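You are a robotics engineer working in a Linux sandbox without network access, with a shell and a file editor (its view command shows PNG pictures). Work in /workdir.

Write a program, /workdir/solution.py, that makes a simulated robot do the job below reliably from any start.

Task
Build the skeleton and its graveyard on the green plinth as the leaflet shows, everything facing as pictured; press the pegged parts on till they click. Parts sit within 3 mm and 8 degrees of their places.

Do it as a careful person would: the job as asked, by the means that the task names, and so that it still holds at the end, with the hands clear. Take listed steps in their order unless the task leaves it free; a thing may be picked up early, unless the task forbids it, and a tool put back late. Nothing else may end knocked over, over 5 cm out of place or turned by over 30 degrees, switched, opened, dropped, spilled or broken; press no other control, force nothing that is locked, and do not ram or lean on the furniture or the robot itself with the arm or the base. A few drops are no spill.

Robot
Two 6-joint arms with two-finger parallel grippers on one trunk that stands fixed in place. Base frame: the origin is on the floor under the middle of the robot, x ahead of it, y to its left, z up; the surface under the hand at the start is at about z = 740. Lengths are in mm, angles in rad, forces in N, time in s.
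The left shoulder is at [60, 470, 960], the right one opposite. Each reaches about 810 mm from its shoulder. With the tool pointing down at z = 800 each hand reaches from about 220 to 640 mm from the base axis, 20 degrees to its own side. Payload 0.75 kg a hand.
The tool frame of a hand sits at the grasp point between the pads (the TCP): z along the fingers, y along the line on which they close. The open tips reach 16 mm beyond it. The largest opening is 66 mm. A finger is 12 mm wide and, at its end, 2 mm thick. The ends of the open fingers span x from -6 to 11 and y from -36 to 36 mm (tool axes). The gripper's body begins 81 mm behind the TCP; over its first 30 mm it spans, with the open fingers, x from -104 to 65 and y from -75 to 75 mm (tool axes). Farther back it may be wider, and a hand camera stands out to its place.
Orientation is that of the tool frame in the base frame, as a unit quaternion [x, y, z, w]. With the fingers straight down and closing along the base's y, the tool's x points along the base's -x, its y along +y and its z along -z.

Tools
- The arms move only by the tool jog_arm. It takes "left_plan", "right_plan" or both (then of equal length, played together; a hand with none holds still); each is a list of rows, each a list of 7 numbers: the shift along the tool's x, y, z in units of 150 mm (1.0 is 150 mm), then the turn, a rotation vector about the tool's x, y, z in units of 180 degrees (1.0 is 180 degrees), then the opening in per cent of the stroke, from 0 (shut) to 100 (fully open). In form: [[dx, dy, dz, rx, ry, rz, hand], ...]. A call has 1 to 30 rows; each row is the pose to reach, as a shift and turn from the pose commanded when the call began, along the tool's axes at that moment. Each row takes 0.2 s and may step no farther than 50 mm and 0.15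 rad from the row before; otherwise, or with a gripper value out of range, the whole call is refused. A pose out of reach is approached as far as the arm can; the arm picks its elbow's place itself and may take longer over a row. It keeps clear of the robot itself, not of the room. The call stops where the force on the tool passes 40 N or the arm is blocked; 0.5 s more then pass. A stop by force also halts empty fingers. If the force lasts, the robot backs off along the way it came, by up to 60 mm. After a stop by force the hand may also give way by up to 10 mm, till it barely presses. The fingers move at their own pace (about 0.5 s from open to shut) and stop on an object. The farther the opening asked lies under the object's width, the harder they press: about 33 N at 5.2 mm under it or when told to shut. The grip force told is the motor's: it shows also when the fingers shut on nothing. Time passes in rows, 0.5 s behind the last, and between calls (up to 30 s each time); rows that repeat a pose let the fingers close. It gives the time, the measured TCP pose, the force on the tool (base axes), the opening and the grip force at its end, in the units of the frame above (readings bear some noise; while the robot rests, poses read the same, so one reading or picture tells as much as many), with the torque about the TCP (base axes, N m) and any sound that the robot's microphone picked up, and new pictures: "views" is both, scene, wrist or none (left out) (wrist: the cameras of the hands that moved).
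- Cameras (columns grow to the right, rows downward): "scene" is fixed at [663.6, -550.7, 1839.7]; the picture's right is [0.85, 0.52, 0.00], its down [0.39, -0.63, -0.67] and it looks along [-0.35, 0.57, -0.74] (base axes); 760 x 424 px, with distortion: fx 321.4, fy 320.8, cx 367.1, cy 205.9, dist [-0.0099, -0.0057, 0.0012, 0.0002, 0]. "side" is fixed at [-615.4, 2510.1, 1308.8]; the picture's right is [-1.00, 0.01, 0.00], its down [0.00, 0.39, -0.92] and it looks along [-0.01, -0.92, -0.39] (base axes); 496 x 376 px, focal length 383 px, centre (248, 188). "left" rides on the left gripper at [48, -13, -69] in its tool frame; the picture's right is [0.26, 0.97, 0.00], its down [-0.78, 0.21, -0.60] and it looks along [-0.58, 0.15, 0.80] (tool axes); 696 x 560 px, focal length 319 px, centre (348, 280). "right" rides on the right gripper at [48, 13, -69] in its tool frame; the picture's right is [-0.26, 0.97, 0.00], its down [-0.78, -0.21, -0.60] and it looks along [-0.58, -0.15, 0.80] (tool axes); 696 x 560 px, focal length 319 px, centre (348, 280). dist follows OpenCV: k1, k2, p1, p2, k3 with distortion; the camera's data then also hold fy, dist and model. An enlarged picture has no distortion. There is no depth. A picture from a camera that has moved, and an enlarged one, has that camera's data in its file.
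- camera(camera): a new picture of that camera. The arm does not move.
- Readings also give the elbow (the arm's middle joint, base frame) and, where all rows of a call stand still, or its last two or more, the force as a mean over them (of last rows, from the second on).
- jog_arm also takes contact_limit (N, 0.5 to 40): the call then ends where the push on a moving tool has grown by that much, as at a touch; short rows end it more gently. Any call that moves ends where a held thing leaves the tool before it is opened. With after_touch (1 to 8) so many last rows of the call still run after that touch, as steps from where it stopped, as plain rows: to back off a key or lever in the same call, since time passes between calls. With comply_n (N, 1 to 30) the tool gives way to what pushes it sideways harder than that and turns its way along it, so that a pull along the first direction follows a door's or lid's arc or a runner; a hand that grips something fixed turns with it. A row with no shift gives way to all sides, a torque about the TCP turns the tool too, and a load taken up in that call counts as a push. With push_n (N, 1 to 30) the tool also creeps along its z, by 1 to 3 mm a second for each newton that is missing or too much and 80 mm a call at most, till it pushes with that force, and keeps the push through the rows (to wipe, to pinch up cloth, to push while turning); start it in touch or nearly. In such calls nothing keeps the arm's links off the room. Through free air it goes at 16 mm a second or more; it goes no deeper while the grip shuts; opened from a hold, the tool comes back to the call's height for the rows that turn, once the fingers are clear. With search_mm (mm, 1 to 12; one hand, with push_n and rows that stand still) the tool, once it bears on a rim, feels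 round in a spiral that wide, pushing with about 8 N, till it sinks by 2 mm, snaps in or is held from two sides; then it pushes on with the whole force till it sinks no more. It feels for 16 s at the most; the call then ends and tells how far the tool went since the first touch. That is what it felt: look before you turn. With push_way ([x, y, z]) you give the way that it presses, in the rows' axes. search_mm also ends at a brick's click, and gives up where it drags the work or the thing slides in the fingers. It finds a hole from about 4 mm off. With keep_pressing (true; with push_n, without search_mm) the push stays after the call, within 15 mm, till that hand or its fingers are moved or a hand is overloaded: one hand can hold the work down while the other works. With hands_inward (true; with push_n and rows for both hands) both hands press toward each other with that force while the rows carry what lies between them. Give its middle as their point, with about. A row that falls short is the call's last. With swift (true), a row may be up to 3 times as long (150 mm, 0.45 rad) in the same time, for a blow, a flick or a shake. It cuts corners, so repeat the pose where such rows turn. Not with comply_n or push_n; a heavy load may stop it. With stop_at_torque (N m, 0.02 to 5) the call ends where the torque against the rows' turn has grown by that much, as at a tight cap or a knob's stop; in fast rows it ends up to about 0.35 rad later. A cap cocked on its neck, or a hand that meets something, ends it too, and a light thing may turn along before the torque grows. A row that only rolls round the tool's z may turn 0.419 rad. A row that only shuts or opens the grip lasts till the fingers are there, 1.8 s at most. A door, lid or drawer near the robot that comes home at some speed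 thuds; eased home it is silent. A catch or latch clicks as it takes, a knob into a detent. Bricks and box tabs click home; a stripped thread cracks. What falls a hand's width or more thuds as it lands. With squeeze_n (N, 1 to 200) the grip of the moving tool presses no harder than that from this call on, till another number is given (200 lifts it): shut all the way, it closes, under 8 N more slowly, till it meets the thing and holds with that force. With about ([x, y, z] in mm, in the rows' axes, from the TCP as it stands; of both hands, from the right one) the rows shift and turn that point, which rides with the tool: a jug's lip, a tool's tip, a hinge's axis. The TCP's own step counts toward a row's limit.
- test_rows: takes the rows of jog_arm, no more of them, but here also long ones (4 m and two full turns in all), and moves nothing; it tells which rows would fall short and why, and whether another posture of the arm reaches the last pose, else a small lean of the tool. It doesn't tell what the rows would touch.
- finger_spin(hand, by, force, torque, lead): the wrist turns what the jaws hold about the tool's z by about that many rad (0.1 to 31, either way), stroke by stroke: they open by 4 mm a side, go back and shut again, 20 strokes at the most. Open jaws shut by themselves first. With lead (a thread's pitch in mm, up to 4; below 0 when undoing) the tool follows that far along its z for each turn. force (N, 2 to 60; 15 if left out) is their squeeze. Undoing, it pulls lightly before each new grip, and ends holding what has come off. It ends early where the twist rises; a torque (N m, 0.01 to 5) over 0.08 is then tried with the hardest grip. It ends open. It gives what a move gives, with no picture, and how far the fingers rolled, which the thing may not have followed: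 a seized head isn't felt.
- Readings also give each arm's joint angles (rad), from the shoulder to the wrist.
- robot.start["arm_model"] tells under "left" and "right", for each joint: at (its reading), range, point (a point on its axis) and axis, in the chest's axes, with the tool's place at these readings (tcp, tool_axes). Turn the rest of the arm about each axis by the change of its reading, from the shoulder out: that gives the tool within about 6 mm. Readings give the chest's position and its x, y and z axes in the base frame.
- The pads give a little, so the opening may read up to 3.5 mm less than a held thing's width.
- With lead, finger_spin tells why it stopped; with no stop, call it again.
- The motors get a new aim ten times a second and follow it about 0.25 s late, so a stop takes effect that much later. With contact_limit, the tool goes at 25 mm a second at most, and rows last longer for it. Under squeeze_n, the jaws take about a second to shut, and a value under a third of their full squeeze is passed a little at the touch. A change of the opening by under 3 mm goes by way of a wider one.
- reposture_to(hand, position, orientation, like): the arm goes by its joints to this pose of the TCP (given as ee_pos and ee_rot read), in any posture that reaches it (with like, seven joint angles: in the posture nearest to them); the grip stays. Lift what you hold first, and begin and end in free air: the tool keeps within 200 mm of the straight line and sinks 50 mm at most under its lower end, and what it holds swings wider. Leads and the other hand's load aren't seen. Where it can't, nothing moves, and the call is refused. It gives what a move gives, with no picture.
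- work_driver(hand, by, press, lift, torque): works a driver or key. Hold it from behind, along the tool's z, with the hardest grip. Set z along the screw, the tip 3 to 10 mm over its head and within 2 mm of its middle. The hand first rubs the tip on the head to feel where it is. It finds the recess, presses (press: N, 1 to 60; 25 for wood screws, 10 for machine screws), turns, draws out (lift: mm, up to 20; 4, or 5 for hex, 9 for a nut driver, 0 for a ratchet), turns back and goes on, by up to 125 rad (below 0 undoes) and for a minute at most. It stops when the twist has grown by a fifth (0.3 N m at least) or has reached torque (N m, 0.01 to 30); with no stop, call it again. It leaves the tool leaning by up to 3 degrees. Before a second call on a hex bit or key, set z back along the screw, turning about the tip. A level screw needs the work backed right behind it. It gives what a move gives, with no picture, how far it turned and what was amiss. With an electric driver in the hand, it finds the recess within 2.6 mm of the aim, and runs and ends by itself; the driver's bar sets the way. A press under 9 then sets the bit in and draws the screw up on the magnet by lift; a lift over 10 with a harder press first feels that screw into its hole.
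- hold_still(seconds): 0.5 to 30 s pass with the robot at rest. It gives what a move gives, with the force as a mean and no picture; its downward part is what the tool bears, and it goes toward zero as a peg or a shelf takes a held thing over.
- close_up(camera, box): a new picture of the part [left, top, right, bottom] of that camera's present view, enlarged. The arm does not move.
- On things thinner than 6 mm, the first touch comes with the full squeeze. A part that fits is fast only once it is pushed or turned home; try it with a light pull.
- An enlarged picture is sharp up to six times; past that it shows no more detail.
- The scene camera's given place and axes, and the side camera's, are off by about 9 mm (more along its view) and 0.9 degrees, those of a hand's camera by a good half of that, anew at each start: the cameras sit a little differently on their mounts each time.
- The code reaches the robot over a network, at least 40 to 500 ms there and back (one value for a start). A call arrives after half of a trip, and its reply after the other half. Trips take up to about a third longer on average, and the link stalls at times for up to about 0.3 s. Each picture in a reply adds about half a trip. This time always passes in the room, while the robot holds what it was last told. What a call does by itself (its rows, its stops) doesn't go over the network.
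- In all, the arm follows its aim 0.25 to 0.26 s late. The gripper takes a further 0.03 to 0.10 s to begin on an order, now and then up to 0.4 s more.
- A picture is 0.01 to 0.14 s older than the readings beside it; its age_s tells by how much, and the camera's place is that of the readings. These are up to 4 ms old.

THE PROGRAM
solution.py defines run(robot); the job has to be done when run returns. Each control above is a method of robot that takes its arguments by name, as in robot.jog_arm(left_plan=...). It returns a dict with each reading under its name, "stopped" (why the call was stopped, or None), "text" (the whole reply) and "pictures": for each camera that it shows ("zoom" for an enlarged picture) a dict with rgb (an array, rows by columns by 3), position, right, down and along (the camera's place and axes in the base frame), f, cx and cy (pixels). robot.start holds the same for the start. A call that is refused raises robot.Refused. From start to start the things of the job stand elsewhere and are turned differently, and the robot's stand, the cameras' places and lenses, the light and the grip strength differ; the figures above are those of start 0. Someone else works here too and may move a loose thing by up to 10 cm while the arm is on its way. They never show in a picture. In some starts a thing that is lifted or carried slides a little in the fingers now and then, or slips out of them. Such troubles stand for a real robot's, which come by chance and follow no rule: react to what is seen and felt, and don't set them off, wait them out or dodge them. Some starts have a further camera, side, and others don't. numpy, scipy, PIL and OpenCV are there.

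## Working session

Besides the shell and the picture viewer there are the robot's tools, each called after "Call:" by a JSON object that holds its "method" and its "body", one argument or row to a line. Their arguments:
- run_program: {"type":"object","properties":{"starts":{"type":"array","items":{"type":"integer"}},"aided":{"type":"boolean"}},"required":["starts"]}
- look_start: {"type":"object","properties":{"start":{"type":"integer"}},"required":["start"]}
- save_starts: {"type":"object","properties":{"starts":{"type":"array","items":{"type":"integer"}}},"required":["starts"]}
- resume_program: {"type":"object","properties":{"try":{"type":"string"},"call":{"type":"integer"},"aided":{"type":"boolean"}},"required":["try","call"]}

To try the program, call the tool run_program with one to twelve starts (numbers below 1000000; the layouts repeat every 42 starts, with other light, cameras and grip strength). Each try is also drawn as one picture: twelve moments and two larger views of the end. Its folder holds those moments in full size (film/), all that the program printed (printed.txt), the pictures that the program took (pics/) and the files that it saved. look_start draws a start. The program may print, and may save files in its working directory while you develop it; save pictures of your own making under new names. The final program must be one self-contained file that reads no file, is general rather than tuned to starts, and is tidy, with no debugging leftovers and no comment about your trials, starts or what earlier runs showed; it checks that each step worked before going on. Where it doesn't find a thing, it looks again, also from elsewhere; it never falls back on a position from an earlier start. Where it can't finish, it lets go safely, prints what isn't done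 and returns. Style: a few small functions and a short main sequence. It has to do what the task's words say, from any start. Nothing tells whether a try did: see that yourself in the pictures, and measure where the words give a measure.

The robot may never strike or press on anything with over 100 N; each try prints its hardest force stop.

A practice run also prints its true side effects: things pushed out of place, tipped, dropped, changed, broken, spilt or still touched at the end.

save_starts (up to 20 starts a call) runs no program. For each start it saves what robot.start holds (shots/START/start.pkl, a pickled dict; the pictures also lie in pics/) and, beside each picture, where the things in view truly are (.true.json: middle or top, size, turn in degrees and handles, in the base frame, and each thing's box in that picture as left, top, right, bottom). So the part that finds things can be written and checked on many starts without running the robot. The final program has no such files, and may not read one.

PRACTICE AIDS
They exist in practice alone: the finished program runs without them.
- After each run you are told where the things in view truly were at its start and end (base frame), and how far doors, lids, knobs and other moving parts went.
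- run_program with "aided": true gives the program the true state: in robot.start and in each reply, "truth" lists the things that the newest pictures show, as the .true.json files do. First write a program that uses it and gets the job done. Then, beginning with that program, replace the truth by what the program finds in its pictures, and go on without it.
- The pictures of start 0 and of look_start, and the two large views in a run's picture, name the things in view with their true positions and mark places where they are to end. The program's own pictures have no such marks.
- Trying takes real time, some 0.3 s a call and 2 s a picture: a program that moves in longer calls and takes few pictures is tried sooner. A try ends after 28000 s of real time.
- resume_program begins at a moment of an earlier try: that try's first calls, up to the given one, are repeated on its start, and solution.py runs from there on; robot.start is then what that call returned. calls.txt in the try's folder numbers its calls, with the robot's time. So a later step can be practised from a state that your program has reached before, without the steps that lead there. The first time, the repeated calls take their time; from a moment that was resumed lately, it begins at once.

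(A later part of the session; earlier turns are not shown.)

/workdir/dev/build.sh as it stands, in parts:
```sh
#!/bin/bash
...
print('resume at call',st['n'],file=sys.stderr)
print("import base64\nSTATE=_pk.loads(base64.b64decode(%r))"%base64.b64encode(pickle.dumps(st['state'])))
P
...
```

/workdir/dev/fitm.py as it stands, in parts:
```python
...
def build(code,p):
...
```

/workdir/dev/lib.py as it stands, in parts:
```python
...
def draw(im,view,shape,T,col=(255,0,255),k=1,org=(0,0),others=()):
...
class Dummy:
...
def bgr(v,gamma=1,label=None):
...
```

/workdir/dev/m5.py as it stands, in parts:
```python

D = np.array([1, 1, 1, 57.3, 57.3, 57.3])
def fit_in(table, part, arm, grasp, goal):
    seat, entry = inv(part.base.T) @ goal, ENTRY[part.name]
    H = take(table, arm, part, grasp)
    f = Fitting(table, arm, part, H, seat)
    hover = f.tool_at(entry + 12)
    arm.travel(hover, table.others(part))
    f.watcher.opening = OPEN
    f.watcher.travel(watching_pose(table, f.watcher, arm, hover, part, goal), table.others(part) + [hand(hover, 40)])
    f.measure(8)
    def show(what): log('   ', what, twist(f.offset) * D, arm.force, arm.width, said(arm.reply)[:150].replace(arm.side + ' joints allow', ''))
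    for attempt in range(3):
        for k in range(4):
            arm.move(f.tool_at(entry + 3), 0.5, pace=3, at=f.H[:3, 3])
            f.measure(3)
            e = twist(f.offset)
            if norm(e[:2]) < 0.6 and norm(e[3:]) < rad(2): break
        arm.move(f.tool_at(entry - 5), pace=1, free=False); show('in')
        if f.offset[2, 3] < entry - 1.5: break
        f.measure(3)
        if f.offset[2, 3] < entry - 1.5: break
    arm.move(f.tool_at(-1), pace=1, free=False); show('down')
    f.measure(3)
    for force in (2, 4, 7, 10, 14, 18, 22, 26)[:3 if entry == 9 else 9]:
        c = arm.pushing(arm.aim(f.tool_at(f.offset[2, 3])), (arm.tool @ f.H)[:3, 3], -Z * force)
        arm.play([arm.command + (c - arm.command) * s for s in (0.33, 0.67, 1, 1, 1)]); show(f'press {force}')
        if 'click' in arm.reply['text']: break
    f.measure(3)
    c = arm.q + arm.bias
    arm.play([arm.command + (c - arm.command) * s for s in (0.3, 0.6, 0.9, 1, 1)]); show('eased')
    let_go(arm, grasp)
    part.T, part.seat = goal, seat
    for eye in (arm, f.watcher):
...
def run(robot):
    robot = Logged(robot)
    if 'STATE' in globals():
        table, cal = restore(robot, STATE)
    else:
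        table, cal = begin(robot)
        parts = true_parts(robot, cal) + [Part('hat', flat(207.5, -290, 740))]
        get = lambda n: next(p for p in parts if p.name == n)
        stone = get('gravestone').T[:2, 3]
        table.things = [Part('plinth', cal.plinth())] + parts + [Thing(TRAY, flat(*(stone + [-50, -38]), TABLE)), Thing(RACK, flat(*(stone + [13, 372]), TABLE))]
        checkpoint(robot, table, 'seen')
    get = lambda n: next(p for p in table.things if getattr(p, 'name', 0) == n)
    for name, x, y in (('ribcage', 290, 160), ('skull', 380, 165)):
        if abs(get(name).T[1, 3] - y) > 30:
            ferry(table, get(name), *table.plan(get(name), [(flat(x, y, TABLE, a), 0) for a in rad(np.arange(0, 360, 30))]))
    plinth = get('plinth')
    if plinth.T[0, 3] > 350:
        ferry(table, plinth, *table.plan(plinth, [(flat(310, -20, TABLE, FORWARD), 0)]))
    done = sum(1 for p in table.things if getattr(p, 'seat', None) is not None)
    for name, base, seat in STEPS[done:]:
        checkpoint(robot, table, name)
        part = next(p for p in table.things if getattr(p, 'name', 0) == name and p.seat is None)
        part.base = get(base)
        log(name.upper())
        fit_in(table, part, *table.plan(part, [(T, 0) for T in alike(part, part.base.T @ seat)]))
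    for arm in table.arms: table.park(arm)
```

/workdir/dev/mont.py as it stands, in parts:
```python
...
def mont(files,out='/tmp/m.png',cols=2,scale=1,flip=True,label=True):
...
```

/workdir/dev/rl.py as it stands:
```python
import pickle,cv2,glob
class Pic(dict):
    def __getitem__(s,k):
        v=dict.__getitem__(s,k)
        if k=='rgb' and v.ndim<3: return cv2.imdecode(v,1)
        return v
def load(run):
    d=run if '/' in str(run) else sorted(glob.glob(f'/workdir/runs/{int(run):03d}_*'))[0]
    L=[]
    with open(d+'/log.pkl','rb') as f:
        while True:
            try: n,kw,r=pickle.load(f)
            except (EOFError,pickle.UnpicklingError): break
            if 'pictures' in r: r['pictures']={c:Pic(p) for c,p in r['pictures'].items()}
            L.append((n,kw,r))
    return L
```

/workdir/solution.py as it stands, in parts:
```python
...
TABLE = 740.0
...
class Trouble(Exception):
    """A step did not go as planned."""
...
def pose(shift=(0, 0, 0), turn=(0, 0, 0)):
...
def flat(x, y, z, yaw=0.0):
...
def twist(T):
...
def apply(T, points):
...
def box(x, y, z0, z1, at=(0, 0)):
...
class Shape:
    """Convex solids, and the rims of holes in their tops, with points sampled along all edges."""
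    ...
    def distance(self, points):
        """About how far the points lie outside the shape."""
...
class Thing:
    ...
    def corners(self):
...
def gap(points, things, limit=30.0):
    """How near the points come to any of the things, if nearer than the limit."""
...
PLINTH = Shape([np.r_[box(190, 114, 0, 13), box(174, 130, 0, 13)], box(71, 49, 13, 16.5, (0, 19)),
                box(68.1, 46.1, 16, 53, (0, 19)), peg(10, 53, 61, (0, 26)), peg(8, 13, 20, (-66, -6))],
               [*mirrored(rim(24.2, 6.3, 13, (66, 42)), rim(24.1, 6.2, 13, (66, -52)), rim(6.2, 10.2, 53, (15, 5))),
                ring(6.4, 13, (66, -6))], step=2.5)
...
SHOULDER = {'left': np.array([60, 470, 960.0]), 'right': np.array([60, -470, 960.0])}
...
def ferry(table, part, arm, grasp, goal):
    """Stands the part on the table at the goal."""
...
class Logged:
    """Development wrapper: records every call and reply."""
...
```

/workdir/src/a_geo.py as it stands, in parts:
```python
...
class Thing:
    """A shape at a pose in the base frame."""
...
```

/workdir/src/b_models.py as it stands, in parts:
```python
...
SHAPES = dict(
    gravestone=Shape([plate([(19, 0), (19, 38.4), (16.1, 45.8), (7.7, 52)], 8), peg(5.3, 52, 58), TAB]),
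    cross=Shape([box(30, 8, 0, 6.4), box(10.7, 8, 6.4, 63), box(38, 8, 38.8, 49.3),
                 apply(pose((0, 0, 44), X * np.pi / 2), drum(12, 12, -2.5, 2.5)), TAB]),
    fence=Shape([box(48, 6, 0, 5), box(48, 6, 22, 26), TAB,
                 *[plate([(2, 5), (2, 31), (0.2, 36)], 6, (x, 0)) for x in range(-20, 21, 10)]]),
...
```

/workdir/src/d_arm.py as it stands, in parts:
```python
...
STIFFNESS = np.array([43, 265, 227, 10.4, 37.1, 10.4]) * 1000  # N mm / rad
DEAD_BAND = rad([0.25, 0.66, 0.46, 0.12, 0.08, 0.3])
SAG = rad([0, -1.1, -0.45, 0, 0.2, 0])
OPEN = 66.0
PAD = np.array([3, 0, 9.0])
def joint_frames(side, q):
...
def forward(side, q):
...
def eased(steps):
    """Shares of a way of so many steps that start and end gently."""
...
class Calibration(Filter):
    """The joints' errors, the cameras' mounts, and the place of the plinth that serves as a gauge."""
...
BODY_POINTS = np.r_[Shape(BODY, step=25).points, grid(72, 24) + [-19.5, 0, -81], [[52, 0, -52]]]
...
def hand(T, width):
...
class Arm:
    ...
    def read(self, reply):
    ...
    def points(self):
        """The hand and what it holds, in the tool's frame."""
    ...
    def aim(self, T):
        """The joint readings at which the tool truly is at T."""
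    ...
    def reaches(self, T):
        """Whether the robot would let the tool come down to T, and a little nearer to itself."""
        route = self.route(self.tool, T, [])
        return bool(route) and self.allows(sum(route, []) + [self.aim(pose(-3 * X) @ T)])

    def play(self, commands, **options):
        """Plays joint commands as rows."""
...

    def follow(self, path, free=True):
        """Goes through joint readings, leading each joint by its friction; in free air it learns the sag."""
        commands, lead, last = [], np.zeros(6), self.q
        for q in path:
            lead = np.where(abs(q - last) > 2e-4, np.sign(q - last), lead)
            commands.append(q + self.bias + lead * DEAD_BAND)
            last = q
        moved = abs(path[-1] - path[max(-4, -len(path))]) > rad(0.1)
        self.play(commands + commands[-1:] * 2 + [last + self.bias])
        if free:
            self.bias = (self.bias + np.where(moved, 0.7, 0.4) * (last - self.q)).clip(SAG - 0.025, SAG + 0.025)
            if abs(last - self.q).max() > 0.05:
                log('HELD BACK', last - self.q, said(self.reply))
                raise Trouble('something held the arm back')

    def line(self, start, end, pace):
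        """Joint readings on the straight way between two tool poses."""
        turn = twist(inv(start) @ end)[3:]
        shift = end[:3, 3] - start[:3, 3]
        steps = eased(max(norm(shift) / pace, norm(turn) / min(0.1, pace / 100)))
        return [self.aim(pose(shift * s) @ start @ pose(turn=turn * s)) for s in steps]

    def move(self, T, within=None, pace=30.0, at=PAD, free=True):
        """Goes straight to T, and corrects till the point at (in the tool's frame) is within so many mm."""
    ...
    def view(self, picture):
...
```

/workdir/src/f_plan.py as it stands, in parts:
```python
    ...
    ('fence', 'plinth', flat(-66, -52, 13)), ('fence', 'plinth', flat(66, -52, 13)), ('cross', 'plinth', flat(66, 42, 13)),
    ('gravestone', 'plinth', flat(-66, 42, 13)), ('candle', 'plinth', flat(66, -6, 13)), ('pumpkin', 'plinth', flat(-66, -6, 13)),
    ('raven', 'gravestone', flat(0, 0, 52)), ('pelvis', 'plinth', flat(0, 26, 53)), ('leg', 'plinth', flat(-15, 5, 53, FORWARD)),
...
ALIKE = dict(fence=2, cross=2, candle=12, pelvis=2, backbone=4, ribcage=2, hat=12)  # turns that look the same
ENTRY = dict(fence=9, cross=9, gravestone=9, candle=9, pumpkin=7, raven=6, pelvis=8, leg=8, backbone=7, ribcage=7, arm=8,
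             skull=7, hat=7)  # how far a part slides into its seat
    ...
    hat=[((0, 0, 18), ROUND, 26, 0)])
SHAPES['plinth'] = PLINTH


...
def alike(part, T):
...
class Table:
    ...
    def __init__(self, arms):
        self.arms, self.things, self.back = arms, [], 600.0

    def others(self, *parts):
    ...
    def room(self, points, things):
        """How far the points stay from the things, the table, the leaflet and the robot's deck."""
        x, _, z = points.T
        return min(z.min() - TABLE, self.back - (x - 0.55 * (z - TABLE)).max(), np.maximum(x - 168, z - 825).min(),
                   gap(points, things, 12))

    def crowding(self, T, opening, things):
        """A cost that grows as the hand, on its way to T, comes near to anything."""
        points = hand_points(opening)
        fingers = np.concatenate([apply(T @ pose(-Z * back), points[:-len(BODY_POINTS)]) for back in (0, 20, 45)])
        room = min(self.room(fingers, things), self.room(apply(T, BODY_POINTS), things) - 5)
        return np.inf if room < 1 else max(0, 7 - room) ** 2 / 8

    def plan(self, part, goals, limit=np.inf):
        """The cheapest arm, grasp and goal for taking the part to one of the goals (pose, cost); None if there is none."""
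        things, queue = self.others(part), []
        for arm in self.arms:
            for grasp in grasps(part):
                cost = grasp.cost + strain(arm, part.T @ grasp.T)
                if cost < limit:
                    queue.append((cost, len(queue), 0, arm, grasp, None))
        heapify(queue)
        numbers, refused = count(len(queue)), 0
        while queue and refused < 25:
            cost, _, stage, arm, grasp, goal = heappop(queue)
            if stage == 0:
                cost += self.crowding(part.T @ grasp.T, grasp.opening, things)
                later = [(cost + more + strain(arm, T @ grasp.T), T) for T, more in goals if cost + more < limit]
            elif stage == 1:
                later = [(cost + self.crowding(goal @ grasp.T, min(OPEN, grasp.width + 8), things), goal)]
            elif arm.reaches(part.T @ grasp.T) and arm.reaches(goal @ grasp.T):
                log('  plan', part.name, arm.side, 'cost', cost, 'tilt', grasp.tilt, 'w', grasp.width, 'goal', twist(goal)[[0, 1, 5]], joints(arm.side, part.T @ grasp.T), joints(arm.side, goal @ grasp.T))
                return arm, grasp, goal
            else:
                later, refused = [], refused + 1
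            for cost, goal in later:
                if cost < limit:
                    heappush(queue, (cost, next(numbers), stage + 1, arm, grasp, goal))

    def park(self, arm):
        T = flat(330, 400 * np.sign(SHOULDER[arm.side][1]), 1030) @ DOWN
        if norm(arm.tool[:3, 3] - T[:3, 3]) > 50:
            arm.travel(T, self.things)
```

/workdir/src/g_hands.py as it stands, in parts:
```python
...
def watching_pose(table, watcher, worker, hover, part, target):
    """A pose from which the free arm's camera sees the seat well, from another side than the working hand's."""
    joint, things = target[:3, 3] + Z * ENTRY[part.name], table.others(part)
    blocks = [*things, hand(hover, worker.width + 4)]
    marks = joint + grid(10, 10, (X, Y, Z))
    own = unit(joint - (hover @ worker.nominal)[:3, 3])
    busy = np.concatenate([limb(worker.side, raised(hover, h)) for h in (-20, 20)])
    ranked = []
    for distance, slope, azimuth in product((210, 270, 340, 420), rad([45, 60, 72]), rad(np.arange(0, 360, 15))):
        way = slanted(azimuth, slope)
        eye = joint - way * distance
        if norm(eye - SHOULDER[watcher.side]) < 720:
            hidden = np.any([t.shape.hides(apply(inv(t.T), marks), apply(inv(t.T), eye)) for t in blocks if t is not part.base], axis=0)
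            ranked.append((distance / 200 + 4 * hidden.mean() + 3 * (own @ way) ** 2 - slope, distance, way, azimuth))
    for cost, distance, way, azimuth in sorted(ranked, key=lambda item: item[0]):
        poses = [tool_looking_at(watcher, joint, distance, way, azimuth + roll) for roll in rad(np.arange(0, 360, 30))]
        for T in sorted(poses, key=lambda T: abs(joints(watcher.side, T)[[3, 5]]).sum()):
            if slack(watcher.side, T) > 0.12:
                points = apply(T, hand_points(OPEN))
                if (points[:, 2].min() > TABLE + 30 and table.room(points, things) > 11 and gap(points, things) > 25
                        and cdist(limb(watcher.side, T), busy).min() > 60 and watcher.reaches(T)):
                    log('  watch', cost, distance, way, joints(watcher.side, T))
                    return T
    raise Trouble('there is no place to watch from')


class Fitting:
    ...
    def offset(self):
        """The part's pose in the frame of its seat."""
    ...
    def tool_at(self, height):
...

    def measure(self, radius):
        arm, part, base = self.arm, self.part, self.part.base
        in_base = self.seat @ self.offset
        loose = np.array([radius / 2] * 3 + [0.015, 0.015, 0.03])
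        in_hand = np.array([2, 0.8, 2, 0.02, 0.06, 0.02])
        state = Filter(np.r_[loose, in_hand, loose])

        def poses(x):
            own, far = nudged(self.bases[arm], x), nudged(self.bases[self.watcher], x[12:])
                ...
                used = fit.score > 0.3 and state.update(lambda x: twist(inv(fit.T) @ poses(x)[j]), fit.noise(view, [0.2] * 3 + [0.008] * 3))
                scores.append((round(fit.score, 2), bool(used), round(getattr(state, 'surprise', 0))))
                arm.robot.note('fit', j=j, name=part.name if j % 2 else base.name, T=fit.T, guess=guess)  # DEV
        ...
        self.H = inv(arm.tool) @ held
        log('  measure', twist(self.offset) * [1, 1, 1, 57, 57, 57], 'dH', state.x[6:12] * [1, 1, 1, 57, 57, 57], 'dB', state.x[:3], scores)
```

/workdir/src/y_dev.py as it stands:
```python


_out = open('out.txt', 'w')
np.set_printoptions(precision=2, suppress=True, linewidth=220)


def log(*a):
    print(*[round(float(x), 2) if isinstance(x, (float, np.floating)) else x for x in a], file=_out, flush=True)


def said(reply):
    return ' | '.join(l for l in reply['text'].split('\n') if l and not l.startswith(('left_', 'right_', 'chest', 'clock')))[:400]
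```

View /tmp/m.png

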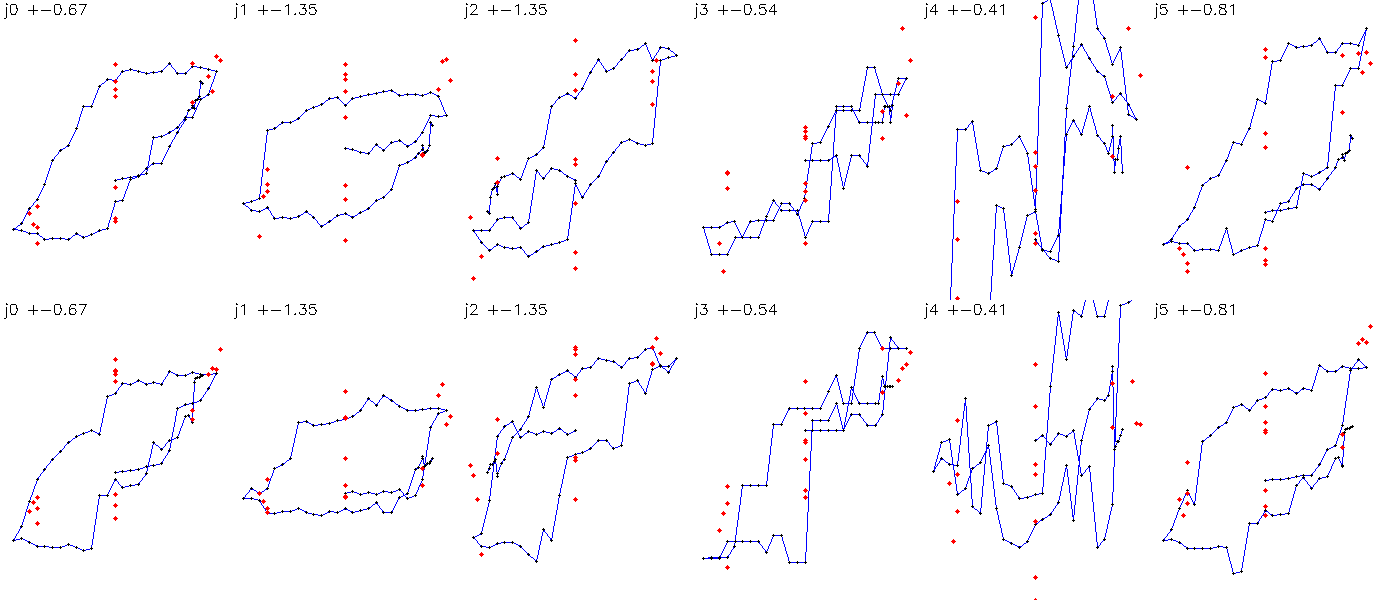

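```bash
cd /workdir/dev; python - <<'E'
from lib import *
Lg=load('/workdir/runs/019_start42')
out=[kw for n,kw,r in Lg if n=='note'][0]['out']
R=[r for n,kw,r in Lg if n=='jog_arm'][-len(out):]
j0=np.array(R[0]['right_joint angles']); p0=np.array(R[0]['right_ee_pos'])
for o,r in list(zip(out,R))[:66]:
    print('%5.2f'%np.degrees(o[0][1]),np.rint((np.array(r['right_joint angles'])-j0)*1000).astype(int)[[0,1,3,4,5,6]],np.rint((o[1]-out[0][1])*1000).astype(int),np.array(r['right_ee_pos'])-p0,o[2])
E
```

```text
 0.00 [0 0 0 0 0 0] [0 0 0 0 0 0] [0. 0. 0.] [-1.9 -1.8 -0.3]
 0.10 [0 0 0 0 0 0] [ 0  0 -1  0  0  0] [0.  0.1 0. ] [-1.2 -2.  -1. ]
 0.20 [0 0 0 0 2 0] [0 0 0 0 0 0] [-0.1  0.   0. ] [-1.1 -2.8 -0.4]
 0.30 [ 0  0 -2  0  2  0] [0 0 0 0 0 0] [-0.1  0.1  0.1] [-2.  -5.3  0.1]
 0.40 [ 0  0 -2  0  2  0] [0 0 0 0 0 0] [-0.2  0.1  0.1] [-2.3 -4.6  0. ]
 0.50 [ 0  0 -2  0  2  0] [ 1  0 -1  0  0  1] [-0.2  0.2  0.1] [-1.8 -3.7 -0.2]
 0.60 [ 2  0 -2  0  2  0] [ 1  0  0  1 -2  0] [-0.3  0.6  0. ] [-1.8 -4.  -0.3]
 0.70 [ 2  0 -2  0  0  0] [ 2  1 -1  1 -1  2] [-0.7  1.   0. ] [-0.9 -2.8 -0.3]
 0.80 [ 5  0 -2  0 -1  3] [ 5 -1  1  0 -5  3] [-2.  2.  0.] [-3.9 -6.6 -0.6]
 0.90 [ 5  0 -2  0 -1  3] [ 5  0  1  0 -5  3] [-2.1  2.2  0. ] [-3.7 -5.9  1.1]
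 1.00 [ 5  3 -3  0  0  3] [ 6  2 -1  1 -3  5] [-2.3  2.2 -0.9] [-4.  -8.3 -0.1]
 1.10 [  5  10 -14   6   9   7] [  6  10 -11   6   7  11] [-3.1  3.  -2.2] [ -5.  -10.    0.6]
 1.20 [  5  12 -19   6   9   9] [  7  13 -16   5   7  12] [-2.8  4.2 -1.9] [-3.7 -6.2  0.2]
 1.30 [  7  14 -19   6   9   9] [  8  13 -17   5   7  11] [-3.3  4.6 -1.9] [-3.5 -5.8  0.4]
 1.20 [  7  14 -19   6   9   9] [  8  14 -19   5   8  11] [-3.2  4.7 -1.7] [-4.8 -7.7 -0.7]
 1.10 [  7  14 -19   6  11   9] [  8  14 -19   5   8  11] [-3.2  4.7 -1.6] [-1.8 -3.2  0.6]
 1.00 [  7  14 -19   6  11   9] [  8  13 -18   5   8  11] [-3.3  4.7 -1.7] [-1.  -4.2  0. ]
 0.90 [  7  14 -19   6   9   9] [  8  13 -18   6   6  11] [-3.2  5.  -1.7] [-0.1 -0.8  1.2]
 0.80 [  7  14 -19   6   9   9] [  8  13 -18   6   6  11] [-3.2  5.  -1.7] [0.1 1.  0.9]
 0.70 [  7  14 -19   6   9   9] [  8  14 -19   5   8  11] [-3.3  4.8 -1.8] [-2.4 -4.  -0.3]
 0.60 [  7  14 -19   0   7   9] [  7  15 -20   2   6   9] [-1.9  4.7 -2. ] [2.1 2.3 1.6]
 0.50 [  7  14 -19   2   6   9] [  7  16 -21   2   6   9] [-1.9  4.9 -2.1] [2.1 3.7 0.7]
 0.40 [  7  14 -17   2   6   9] [  7  14 -16   4   4   8] [-2.5  4.4 -2.7] [4.1 6.7 0.3]
 0.30 [  7  14 -17   2   6   9] [  7  15 -18   2   6   9] [-2.5  4.3 -2.8] [1.7 4.8 0.3]
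 0.20 [  7  14 -12   2   6   7] [  7  13 -10   1   3   9] [-2.7  3.2 -3.9] [4.7 7.6 0.3]
 0.10 [ 7 14 -9  2  2  7] [ 7 12 -4  1 -3  9] [-3.   2.8 -5.2] [4.5 8.1 0.1]
 0.00 [ 7 12 -7  2  2  7] [ 6 12 -4  1 -3  8] [-2.7  2.5 -5.1] [ 2.9  6.2 -1.5]
-0.10 [ 5 12 -7  2  2  7] [ 6 12 -4  1 -3  8] [-2.6  2.4 -5.1] [ 2.6  5.9 -1.7]
-0.20 [ 3 12 -7  2  2  3] [ 3 11 -3  1 -3  7] [-1.3  1.5 -5. ] [ 4.7  8.5 -0.3]
-0.30 [ 3 12 -5  2  2  3] [ 3 11 -2  0 -2  7] [-1.5  1.1 -5.3] [ 6.  10.1 -0.1]
-0.40 [ 3 12 -5  2  2  3] [ 3 11 -2  0 -2  7] [-1.4  1.  -5.2] [ 4.   9.7 -1. ]
-0.50 [ 3 12 -3 -3  4  3] [ 3 12 -3 -3  1  6] [-0.8  0.3 -5.2] [ 5.5  8.1 -1.5]
-0.60 [ 2 10 -3 -3  4  3] [ 2 11 -2 -3  1  5] [-0.6  0.1 -5.2] [ 4.   8.8 -0.4]
-0.70 [ 2  7  5 -3  0  3] [ 2  6  8 -3 -3  4] [-1.  -1.3 -5.1] [ 5.  11.1  0.2]
-0.80 [ 0  5  5 -3  0  3] [ 1  5  8 -3 -3  4] [-0.8 -1.6 -4.8] [ 4.   7.6 -0.8]
-0.90 [ 0  3  5 -8  2 -3] [ 0  4  6 -7  2 -2] [ 0.  -2.6 -3.8] [ 5.   9.6 -0.8]
-1.00 [-2  1  7 -8  2 -3] [-1  1 10 -8 -1 -1] [ 0.4 -3.  -3.2] [ 3.1  4.9 -2. ]
-1.10 [-2  0  7 -8  2 -5] [-2  0 10 -8 -1 -3] [ 1.1 -3.6 -3. ] [ 5.6 10.  -0.8]
-1.20 [-3  0  9 -8  2 -7] [-4  1  9 -8 -1 -5] [ 2.1 -4.  -3.1] [ 4.8  9.  -0.7]
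-1.30 [-5  0  9 -8  2 -9] [-5 -1 12 -8 -1 -6] [ 2.4 -4.6 -2.9] [ 3.   7.2 -1.5]
-1.20 [-5 -2  9 -8  2 -9] [-5 -1 10 -8  0 -6] [ 2.4 -4.5 -2.5] [ 5.1  7.7 -0.9]
-1.10 [-5 -2  9 -8  2 -9] [-6 -1 10 -8  0 -6] [ 2.5 -4.6 -2.4] [ 3.8  6.9 -1.1]
-1.00 [-5 -2  9 -8  2 -9] [-6 -3 13 -7 -3 -6] [ 2.4 -4.7 -2.2] [ 3.5  8.  -0.5]
-0.90 [-5 -2  9 -8  2 -9] [-6 -3 13 -7 -2 -6] [ 2.4 -4.7 -2.1] [ 2.9  3.8 -1.8]
-0.80 [-5 -2  9 -8  2 -9] [-6 -3 12 -7 -1 -7] [ 2.5 -4.6 -1.9] [ 1.2  1.1 -1.2]
-0.70 [-5 -2  9 -8  2 -9] [-6 -3 12 -7 -1 -7] [ 2.5 -4.6 -1.8] [ 1.5  1.9 -1.6]
-0.60 [-5 -2  9 -8  2 -9] [-6 -2 10 -7  0 -6] [ 2.5 -4.4 -1.7] [1.8 1.8 0. ]
-0.50 [-5 -2  9 -8  0 -9] [-6 -3 11 -8 -3 -6] [ 2.9 -4.2 -1.6] [ 2.   2.  -0.9]
-0.40 [-5 -2  9 -8 -1 -9] [-6 -3 11 -7 -5 -9] [ 3.  -3.9 -1.5] [ 0.6  1.3 -1. ]
-0.30 [-5 -4  9 -8 -1 -9] [-6 -4 12 -7 -5 -9] [ 2.9 -3.9 -1.5] [ 1.2  0.7 -1.2]
-0.20 [-3 -4  9 -8 -1 -5] [-2 -3 10 -8 -5 -4] [ 1.5 -2.6 -1.4] [ 1.1  1.7 -0.8]
-0.10 [-2 -4  9 -8 -1 -5] [-2 -3 10 -8 -5 -4] [ 1.5 -2.6 -1.3] [ 0.9  0.  -0.1]
 0.00 [-2 -4  7 -8 -1 -3] [-1 -2  9 -8 -4 -3] [ 1.  -2.1 -1.2] [-0.9 -2.3 -0.7]
 0.10 [-2 -4  7  0 -1 -3] [-1 -3 10  1 -4 -3] [-0.4 -1.6 -1.2] [-1.3 -3.9 -0.7]
 0.20 [-2 -4  7  0 -1 -3] [-1 -3  9  1 -4 -3] [-0.4 -1.5 -1.2] [-2.3 -5.4 -1.6]
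 0.30 [ 0 -4  7  0 -1 -3] [-1 -3  8  1 -3 -3] [-0.4 -1.4 -1.1] [-3.  -5.5 -1. ]
 0.40 [ 0 -4  5  0 -1 -2] [ 0 -2  4  2 -1  0] [-0.6 -0.4 -0.3] [-5.2 -7.7 -1.1]
 0.50 [ 2 -2  4  0 -1  0] [ 2 -3  7  0 -4  0] [-1.5 -0.1 -0.4] [-2.8 -7.1  0.6]
 0.60 [ 2 -2  0  2  4  0] [ 2 -3  2  3  0 -1] [-1.5  0.4  0.9] [-4.8 -9.5 -0.8]
 0.70 [ 2  0 -2  2  4  0] [ 3 -1  0  2  2  0] [-1.6  0.6  0.3] [-3.8 -8.2  0.1]
 0.80 [ 2  0 -2  2  4  0] [ 3  0 -1  2  2  0] [-1.6  0.8  0.3] [-3.2 -7.6  0.4]
 0.90 [ 3  3 -5  2  4  0] [ 4  4 -5  2  2  2] [-2.   1.9 -0.6] [-4.  -8.9 -0.2]
 0.95 [ 3  3 -5  2  4  0] [ 5  4 -5  2  2  2] [-2.   2.  -0.6] [-4.7 -8.4 -1.3]
 1.00 [ 3  5 -7  2  4  2] [ 4  6 -7  4  3  1] [-2.   2.1 -0.9] [-3.3 -7.3 -0.3]
 1.00 [ 5  5 -7  2  4  2] [ 4  6 -7  4  4  1] [-2.   2.2 -0.9] [-3.1 -7.8 -0.1]
 1.02 [ 7  5 -7  2  4  3] [ 7  4 -5  3  0  5] [-3.2  3.1 -0.9] [-3.6 -6.1 -0.3]
```

```bash
cd /workdir/dev; rm -f /tmp/m.png; cat > fits.py <<'E'
from lib import *
def measures(run):
    """list of dict(view, fits) for the pictures that were fitted"""
    Lg=load(run); cal=Calibration()
    base=Lg[0][2]
    if 'left' not in base['pictures']: base['pictures']={s:[r['pictures'][s] for n,kw,r in Lg if n=='camera' and kw['camera']==s][0] for s in('left','right')}
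    arms={s:Arm(Dummy(base),s,cal) for s in('left','right')}
    out=[]
    for n,kw,r in Lg:
        if n=='note':
            if kw['what']=='cal': cal.x,cal.P=kw['x'],kw['P']
            if kw['what']=='state':
                for a,s in zip(arms.values(),kw['state'][2]): a.nominal=s[4]
            if out and kw['what']!='state': out[-1].notes.append(kw)
        elif 'left_ee_pos' in r:
            for a in arms.values(): a.read(r)
        if n in('camera','close_up') and kw['camera'] in arms:
            a=arms[kw['camera']]; v=a.view(r['pictures'].get('zoom') or r['pictures'][kw['camera']]); v.notes=[]; v.side=a.side; v.tool=a.tool; v.width=a.width; out.append(v)
    return out
def shown(v,lines=True,k=.66,gamma=.7):
    im=cv2.resize(bgr(v,gamma,' '),None,fx=k,fy=k,interpolation=cv2.INTER_AREA)
    F=[n for n in v.notes if n['what']=='fit']
    if lines:
        for n,c in zip(F,((0,255,255),(255,0,255))): draw(im,v,SHAPES[n['name']],n['T'],c,k,others=[Thing(SHAPES[m['name']],m['T']) for m in F if m is not n])
    return im
if __name__=='__main__':
    V=[v for v in measures(sys.argv[1]) if any(n['what']=='fit' for n in v.notes)]
    print([(i,[n['name'] for n in v.notes if n['what']=='fit'][1]) for i,v in enumerate(V) if i%2==0 and (i==0 or V[i-2].notes[1]['name']!=v.notes[1]['name'])],len(V))
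    mont([shown(V[int(a.strip('r'))],'r' not in a) for a in sys.argv[2:]],cols=3,flip=False)
E
python fits.py 18 8 9 9r 10r 11r 21 29 37 45
```

```text
[(0, 'fence'), (26, 'cross'), (34, 'gravestone'), (48, 'candle')] 66
```

View /tmp/m.png

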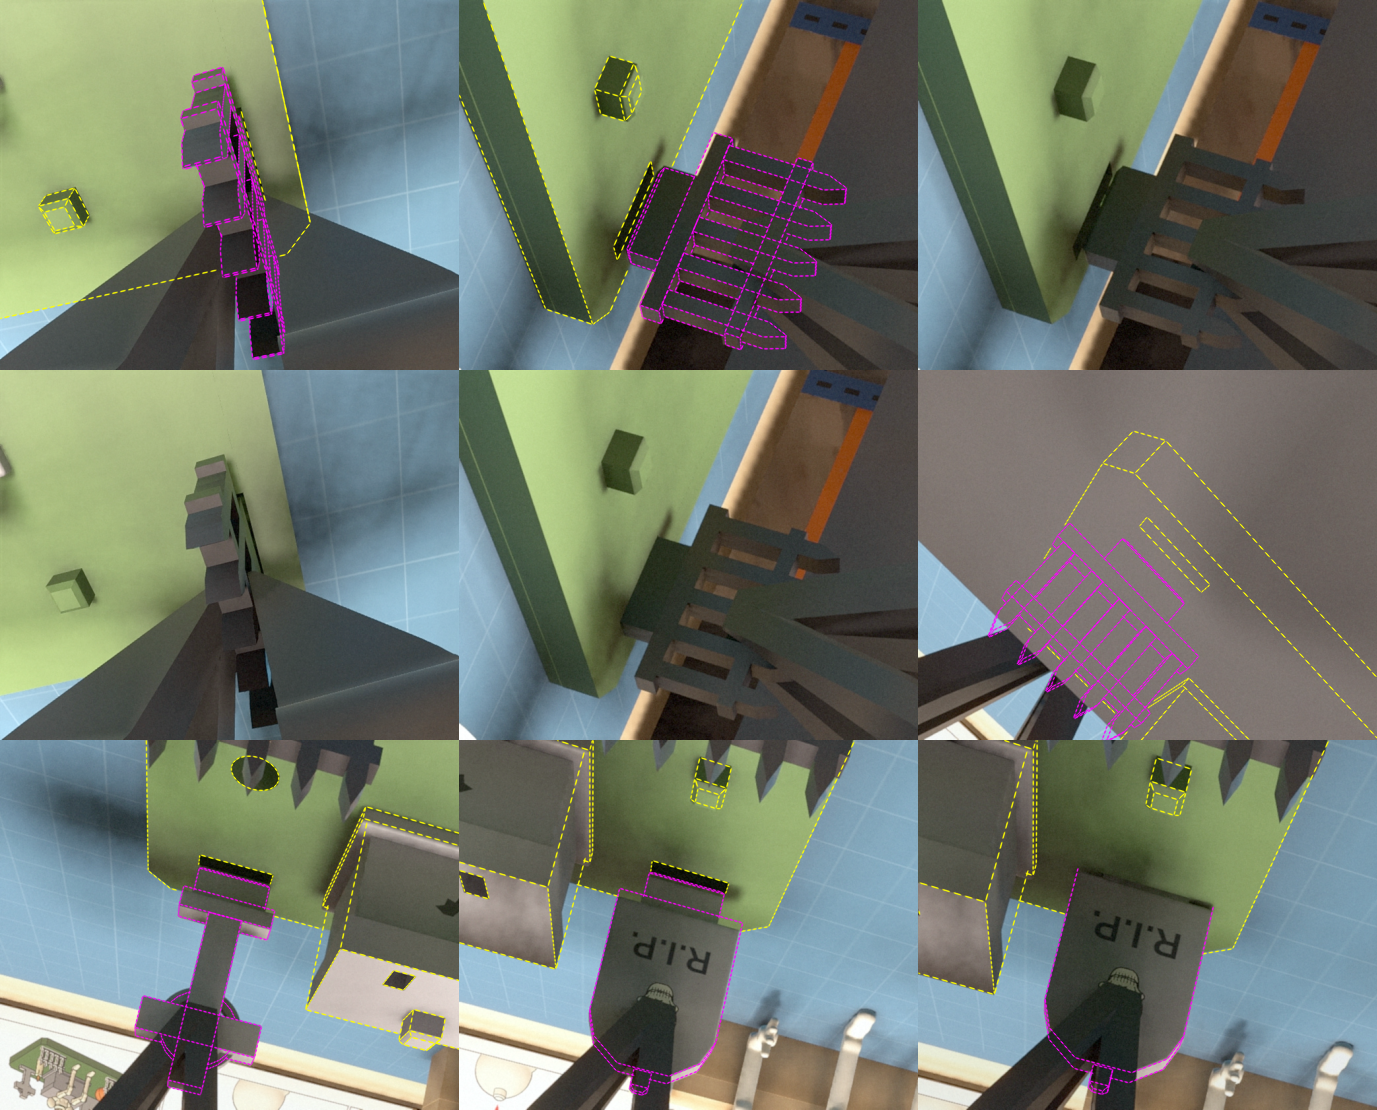

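```bash
cd /workdir; python - <<'E'
p='src/d_arm.py'; s=open(p).read()
s=s.replace("rad([0.25, 0.66, 0.46, 0.12, 0.08, 0.3])","rad([0.28, 0.74, 0.5, 0.15, 0.1, 0.35])").replace("rad([0, -1.1, -0.45, 0, 0.2, 0])","rad([0, -1.1, -0.55, 0, 0.15, 0])")
a=s.index('    def follow('); b=s.index('    def line(')
s=s[:a]+'''    def follow(self, path, free=True):
        """Goes through joint readings, leading each moving joint by its friction; in free air it learns the sag."""
        steps = np.diff([self.q, *path], axis=0)
        moving, lead, commands = abs(steps).sum(0) > LEAST_MOVE, np.zeros(6), []
        for q, step in zip(path, steps):
            lead = np.where(moving & (abs(step) > 1e-4), np.sign(step), lead)
            commands.append(q + self.bias + lead * DEAD_BAND)
        self.play(commands + commands[-1:] * 2 + [path[-1] + self.bias])
        if free:
            self.bias = (self.bias + 0.5 * moving * (path[-1] - self.q)).clip(SAG - 0.025, SAG + 0.025)
            if abs(path[-1] - self.q).max() > 0.05:
                log('HELD BACK', path[-1] - self.q, said(self.reply))
                raise Trouble('something held the arm back')

    def nudge(self, point, shift, free=True):
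        """Shifts a point in the hand a little with the waist, shoulder and wrist alone: fewer joints stick and slip less."""
        frames, step = joint_frames(self.side, self.q)[0], np.zeros(6)
        step[[0, 1, 4]] = np.linalg.solve(np.transpose([np.cross(frames[j][1], point - frames[j][0]) for j in (0, 1, 4)]), shift)
        self.follow([self.q + step * s for s in eased(norm(shift) / 2.5)[:-1]] + [self.q + step], free)

'''+s[b:]
s=s.replace("OPEN = 66.0","LEAST_MOVE = np.array([0.6, 1.2, 1.5, 2, 1, 3]) / 1000\nOPEN = 66.0")
s=s.replace("pose(-3 * X) @ T","pose(-5 * X) @ T")
open(p,'w').write(s)

p='src/f_plan.py'; s=open(p).read()
s=s.replace('''        """How far the points stay from the things, the table, the leaflet and the robot's deck."""
        x, _, z = points.T
        return min(z.min() - TABLE, self.back - (x - 0.55 * (z - TABLE)).max(), np.maximum(x - 168, z - 825).min(),
                   gap(points, things, 12))

    def crowding(self, T, opening, things):''','''        """How far the points stay from the things, the table and the leaflet."""
        x, _, z = points.T
        return min(z.min() - TABLE, self.back - (x - 0.55 * (z - TABLE)).max(), gap(points, things, 12))

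    def crowding(self, arm, T, opening, things):''')
s=s.replace('''self.room(apply(T, BODY_POINTS), things) - 5)
''','''self.room(apply(T, BODY_POINTS), things) - 5,
                   gap(apply(forward(arm.side, arm.aim(T) + SAG), points), [DECK]) - 12)
''')
s=s.replace("self.crowding(part.T","self.crowding(arm, part.T").replace("self.crowding(goal","self.crowding(arm, goal")
s=s.replace("SHAPES['plinth'] = PLINTH","SHAPES['plinth'] = PLINTH\nDECK = Thing(Shape([box(400, 1400, -100, 78)], step=500), flat(-32, 0, TABLE))")
s=s.replace("candle=9","candle=9.5").replace("flat(66, -6, 13))","flat(66, -6, 13))")
open(p,'w').write(s)
p='src/g_hands.py'; s=open(p).read()
s=s.replace("blocks = [*things, hand(","blocks = [*things, DECK, hand(")
s=s.replace("scores.append((round(fit.score, 2), bool(used), round(getattr(state, 'surprise', 0))))","scores.append(f'{fit.score:.2f}' + ('' if used else '!'))")
s=s.replace("log('  measure', twist(self.offset) * [1, 1, 1, 57, 57, 57], 'dH', state.x[6:12] * [1, 1, 1, 57, 57, 57], 'dB', state.x[:3], scores)","log('  measure', twist(self.offset) * D, 'dH', state.x[6:12] * D, 'dB', state.x[:3], *scores)")
s=s.replace('''    def measure(self''','''    def nudge(self, shift, free=True):
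        self.arm.nudge((self.arm.tool @ self.H)[:3, 3], (self.bases[self.arm] @ self.seat)[:3, :3] @ shift, free)

    def centre(self, height, aim=(0, 0)):
        """Brings the part to that height over its seat, going by the joint readings."""
        if norm(twist(self.offset)[3:]) > rad(1.2) or norm(self.offset[:3, 3] - Z * height) > 6:
            self.arm.move(self.tool_at(height + 1), pace=3)
        for k in range(7):
            miss = np.r_[aim, height] - self.offset[:3, 3]
            if norm(miss[:2]) < 0.5 and abs(miss[2]) < 1.1:
                break
            self.nudge(miss * [1, 1, abs(miss[2]) > 1])
        log('    centred', k, self.offset[:3, 3])

    def measure(self''')
open(p,'w').write(s)
s=open('src/y_dev.py').read().replace("precision=2","precision=1")+"\nD = np.array([1, 1, 1, 57.3, 57.3, 57.3])\n"
open('src/y_dev.py','w').write(s)

p='dev/m5.py'; s=open(p).read()
a=s.index("    def show(what)"); b=s.index("    for force in")
s=s[:a]+'''    def show(what): log('   ', what, twist(f.offset) * D, arm.force, arm.width, said(arm.reply).split(']', 1)[-1][:100])
    for attempt in range(8):
        f.centre(entry + 2.2)
        f.measure(3)
        if norm(f.offset[:2, 3]) > 0.6: f.centre(entry + 2.2)
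        f.nudge(Z * (entry - 4 - f.offset[2, 3]), False); show('in')
        if f.offset[2, 3] < entry - 1.5: break
        f.measure(3)
        if f.offset[2, 3] < entry - 1.5: break
    f.nudge(Z * (-1 - f.offset[2, 3]), False); show('down')
    f.measure(3)
'''+s[b:]
s=s.replace("arm.aim(f.tool_at(f.offset[2, 3]))","q0").replace("    for force in (2, 4, 7, 10, 14, 18, 22, 26)[:3 if entry == 9 else 9]:","    q0 = arm.q\n    for force in (2, 4, 7, 10, 14, 18, 22, 26)[:2 if entry >= 9 else 9]:")
s=s.replace("""        fit_in(table, part, *table.plan(part, [(T, 0) for T in alike(part, part.base.T @ seat)]))
""","""        for attempt in range(3):
            arm, grasp, goal = table.plan(part, [(T, 0) for T in alike(part, part.base.T @ seat)])
            try:
                fit_in(table, part, arm, grasp, goal); break
            except Trouble as e:
                log('TROUBLE', e)
                if not arm.opening: return
                arm.move(arm.tool @ pose(-Z * 40), free=False)
""")
s=s.replace("    robot = Logged(robot)\n","    robot = Logged(robot)\n    robot.n = globals().get('N0', 0)\n")
open(p,'w').write(s)
s=open('dev/build.sh').read().replace('print("import base64','print("N0=%d"%st["n"])\nprint("import base64'); open('dev/build.sh','w').write(s)
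E
dev/build.sh dev/m5.py 18 pumpkin; sed -i 's/^N0=364/N0=448/' solution.py; tail -14 runs/018_start0/calls.txt; head -3 runs/018_start0/calls.txt
```

```text
1254 solution.py
444 891.0 s jog_arm
445 891.4 s close_up
446 892.1 s close_up
447 892.8 s test_rows
448 899.5 s jog_arm
449 900.2 s test_rows
450 900.6 s test_rows
451 901.1 s test_rows
452 908.1 s jog_arm
453 913.0 s jog_arm
454 913.6 s close_up
455 916.5 s jog_arm
456 917.0 s close_up
457 918.8 s jog_arm
1 2.0 s jog_arm
2 3.1 s reposture_to
3 3.5 s test_rowsresume at call 364
```

Call:
{"method": "resume_program", "body": {
  "try": "018_start0",
  "call": 448
}}

```text
start 0: the program crashed; ended at 901 s after 2 calls; force stops 0; side effects: none; picture: runs/020_start0/film.png
truly, at the start (base frame, mm): graveyard plinth middle [421.0, -101.0, 771.0], turned -135.0 degrees; gravestone middle [486.0, -260.0, 776.0], turned -90.0 degrees; grave cross middle [486.0, -336.0, 779.0], turned -90.0 degrees; picket fence middle [431.0, -260.0, 766.0], turned -90.0 degrees; picket fence middle [431.0, -336.0, 766.0], turned -90.0 degrees; toy candle middle [388.0, -298.0, 770.0], turned -90.0 degrees; leg bone middle [464.0, 169.0, 767.0], turned 180.0 degrees; arm bone middle [465.0, 93.0, 768.0], turned 180.0 degrees; leg bone middle [464.0, 131.0, 767.0], turned 180.0 degrees; arm bone middle [465.0, 55.0, 768.0], turned 180.0 degrees; grinning pumpkin middle [220.0, -148.0, 755.0], turned 99.0 degrees; raven middle [233.0, -206.0, 757.0], turned 78.0 degrees; pelvis middle [472.0, 232.0, 753.0], turned 179.0 degrees; backbone middle [335.0, 226.0, 758.0], turned -136.0 degrees; ribcage middle [212.0, 63.0, 765.0], turned -77.0 degrees; grinning skull middle [354.0, 86.0, 773.0], turned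 -74.0 degrees
truly, at the end (base frame, mm): graveyard plinth middle [309.0, -26.0, 771.0], turned -90.0 degrees; gravestone middle [351.0, 41.0, 777.0], turned -90.0 degrees; grave cross middle [351.0, -91.0, 780.0], turned -90.0 degrees; picket fence middle [257.0, -92.0, 767.0], turned -90.0 degrees; toy candle middle [303.0, -91.0, 771.0], turned -91.0 degrees; leg bone middle [464.0, 169.0, 767.0], turned 180.0 degrees; arm bone middle [465.0, 93.0, 768.0], turned 180.0 degrees; leg bone middle [464.0, 131.0, 767.0], turned 180.0 degrees; arm bone middle [465.0, 55.0, 768.0], turned 180.0 degrees; grinning pumpkin middle [220.0, -148.0, 755.0], turned 99.0 degrees; raven middle [233.0, -206.0, 757.0], turned 78.0 degrees; pelvis middle [472.0, 232.0, 753.0], turned 179.0 degrees; backbone middle [335.0, 226.0, 758.0], turned -136.0 degrees; ribcage middle [292.0, 160.0, 765.0], turned 0.0 degrees; grinning skull middle [382.0, 166.0, 773.0], turned 0.0 degrees; top hat middle [214.0, -291.0, 753.0], turned 161.0 degrees
Traceback (most recent call last):
  File "solution.py", line 1244, in run
    arm, grasp, goal = table.plan(part, [(T, 0) for T in alike(part, part.base.T @ seat)])
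    ^^^^^^^^^^^^^^^^
TypeError: cannot unpack non-iterable NoneType object
```

```bash
cd /workdir; python - <<'E'
p='src/f_plan.py'; s=open(p).read()
s=s.replace('''    def park(self''','''    def spots(self, part, reserved=()):
        """Goals on free places of the mat, with a cost for being cramped, hard to reach or far away."""
        low, high = self.mat
        radius = norm(part.shape.corners[:, :2], axis=1).max()
        places = np.mgrid[low[0] + radius:high[0] - radius:12, low[1] + radius:high[1] - radius:12].reshape(2, -1).T
        room = np.min([thing.shape.distance(apply(inv(thing.T), np.c_[places, np.full(len(places), TABLE + z)]))
                       for thing in [*self.others(part), *reserved] for z in (8, 30)], axis=0) - radius
        reach = cdist(places, [shoulder[:2] for shoulder in SHOULDER.values()]).min(1)
        cost = ((40 - room).clip(0) + (reach - 560).clip(0) + (275 - places[:, 0]).clip(0)) / 8 + norm(places - part.T[:2, 3], axis=1) / 100
        cost[room < 10], goals = np.inf, []
        while len(goals) < 100 and cost.min() < np.inf:
            best = places[cost.argmin()]
            goals += [(flat(*best, TABLE, yaw), cost.min()) for yaw in rad(np.arange(0, 360, 45))]
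            cost[norm(places - best, axis=1) < 40] = np.inf
        return goals

    def park(self''')
s=s.replace("self.arms, self.things, self.back = arms, [], 600.0","self.arms, self.things, self.back, self.mat = arms, [], 600.0, ((182, -398), (552, 202))")
open(p,'w').write(s)
p='dev/m5.py'; s=open(p).read()
s=s.replace("""            arm, grasp, goal = table.plan(part, [(T, 0) for T in alike(part, part.base.T @ seat)])
            try:
                fit_in(table, part, arm, grasp, goal); break
""","""            plan = table.plan(part, [(T, 0) for T in alike(part, part.base.T @ seat)], 99 if name in ('leg', 'arm') or attempt else 5)
            arm, grasp, goal = plan or table.plan(part, table.spots(part))
            try:
                if not plan: ferry(table, part, arm, grasp, goal); continue
                fit_in(table, part, arm, grasp, goal); break
""")
open(p,'w').write(s)
E
dev/build.sh dev/m5.py 18 pumpkin; sed -i 's/^N0=364/N0=448/' solution.py
```

```text
1272 solution.pyresume at call 364
```

Call:
{"method": "resume_program", "body": {
  "try": "018_start0",
  "call": 448
}}

```text
start 0: the program ran to its end; ended at 1226 s after 152 calls; force stops 0; side effects: sk raven is still touched; picture: runs/021_start0/film.png
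truly, at the start (base frame, mm): graveyard plinth middle [421.0, -101.0, 771.0], turned -135.0 degrees; gravestone middle [486.0, -260.0, 776.0], turned -90.0 degrees; grave cross middle [486.0, -336.0, 779.0], turned -90.0 degrees; picket fence middle [431.0, -260.0, 766.0], turned -90.0 degrees; picket fence middle [431.0, -336.0, 766.0], turned -90.0 degrees; toy candle middle [388.0, -298.0, 770.0], turned -90.0 degrees; leg bone middle [464.0, 169.0, 767.0], turned 180.0 degrees; arm bone middle [465.0, 93.0, 768.0], turned 180.0 degrees; leg bone middle [464.0, 131.0, 767.0], turned 180.0 degrees; arm bone middle [465.0, 55.0, 768.0], turned 180.0 degrees; grinning pumpkin middle [220.0, -148.0, 755.0], turned 99.0 degrees; raven middle [233.0, -206.0, 757.0], turned 78.0 degrees; pelvis middle [472.0, 232.0, 753.0], turned 179.0 degrees; backbone middle [335.0, 226.0, 758.0], turned -136.0 degrees; ribcage middle [212.0, 63.0, 765.0], turned -77.0 degrees; grinning skull middle [354.0, 86.0, 773.0], turned -74.0 degrees
truly, at the end (base frame, mm): graveyard plinth middle [309.0, -24.0, 771.0], turned -90.0 degrees; gravestone middle [351.0, 42.0, 777.0], turned -90.0 degrees; grave cross middle [351.0, -90.0, 780.0], turned -90.0 degrees; picket fence middle [257.0, 42.0, 767.0], turned 90.0 degrees; picket fence middle [257.0, -91.0, 767.0], turned -90.0 degrees; toy candle middle [303.0, -91.0, 771.0], turned -90.0 degrees; leg bone middle [464.0, 169.0, 767.0], turned 180.0 degrees; arm bone middle [465.0, 93.0, 768.0], turned 180.0 degrees; leg bone middle [464.0, 131.0, 767.0], turned 180.0 degrees; arm bone middle [465.0, 55.0, 768.0], turned 180.0 degrees; grinning pumpkin middle [303.0, 42.0, 768.0], turned -90.0 degrees; raven middle [352.0,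 44.0, 832.0], turned -89.0 degrees; pelvis middle [472.0, 232.0, 753.0], turned 179.0 degrees; backbone middle [335.0, 226.0, 758.0], turned -136.0 degrees; ribcage middle [292.0, 160.0, 765.0], turned 0.0 degrees; grinning skull middle [382.0, 166.0, 773.0], turned 0.0 degrees
```

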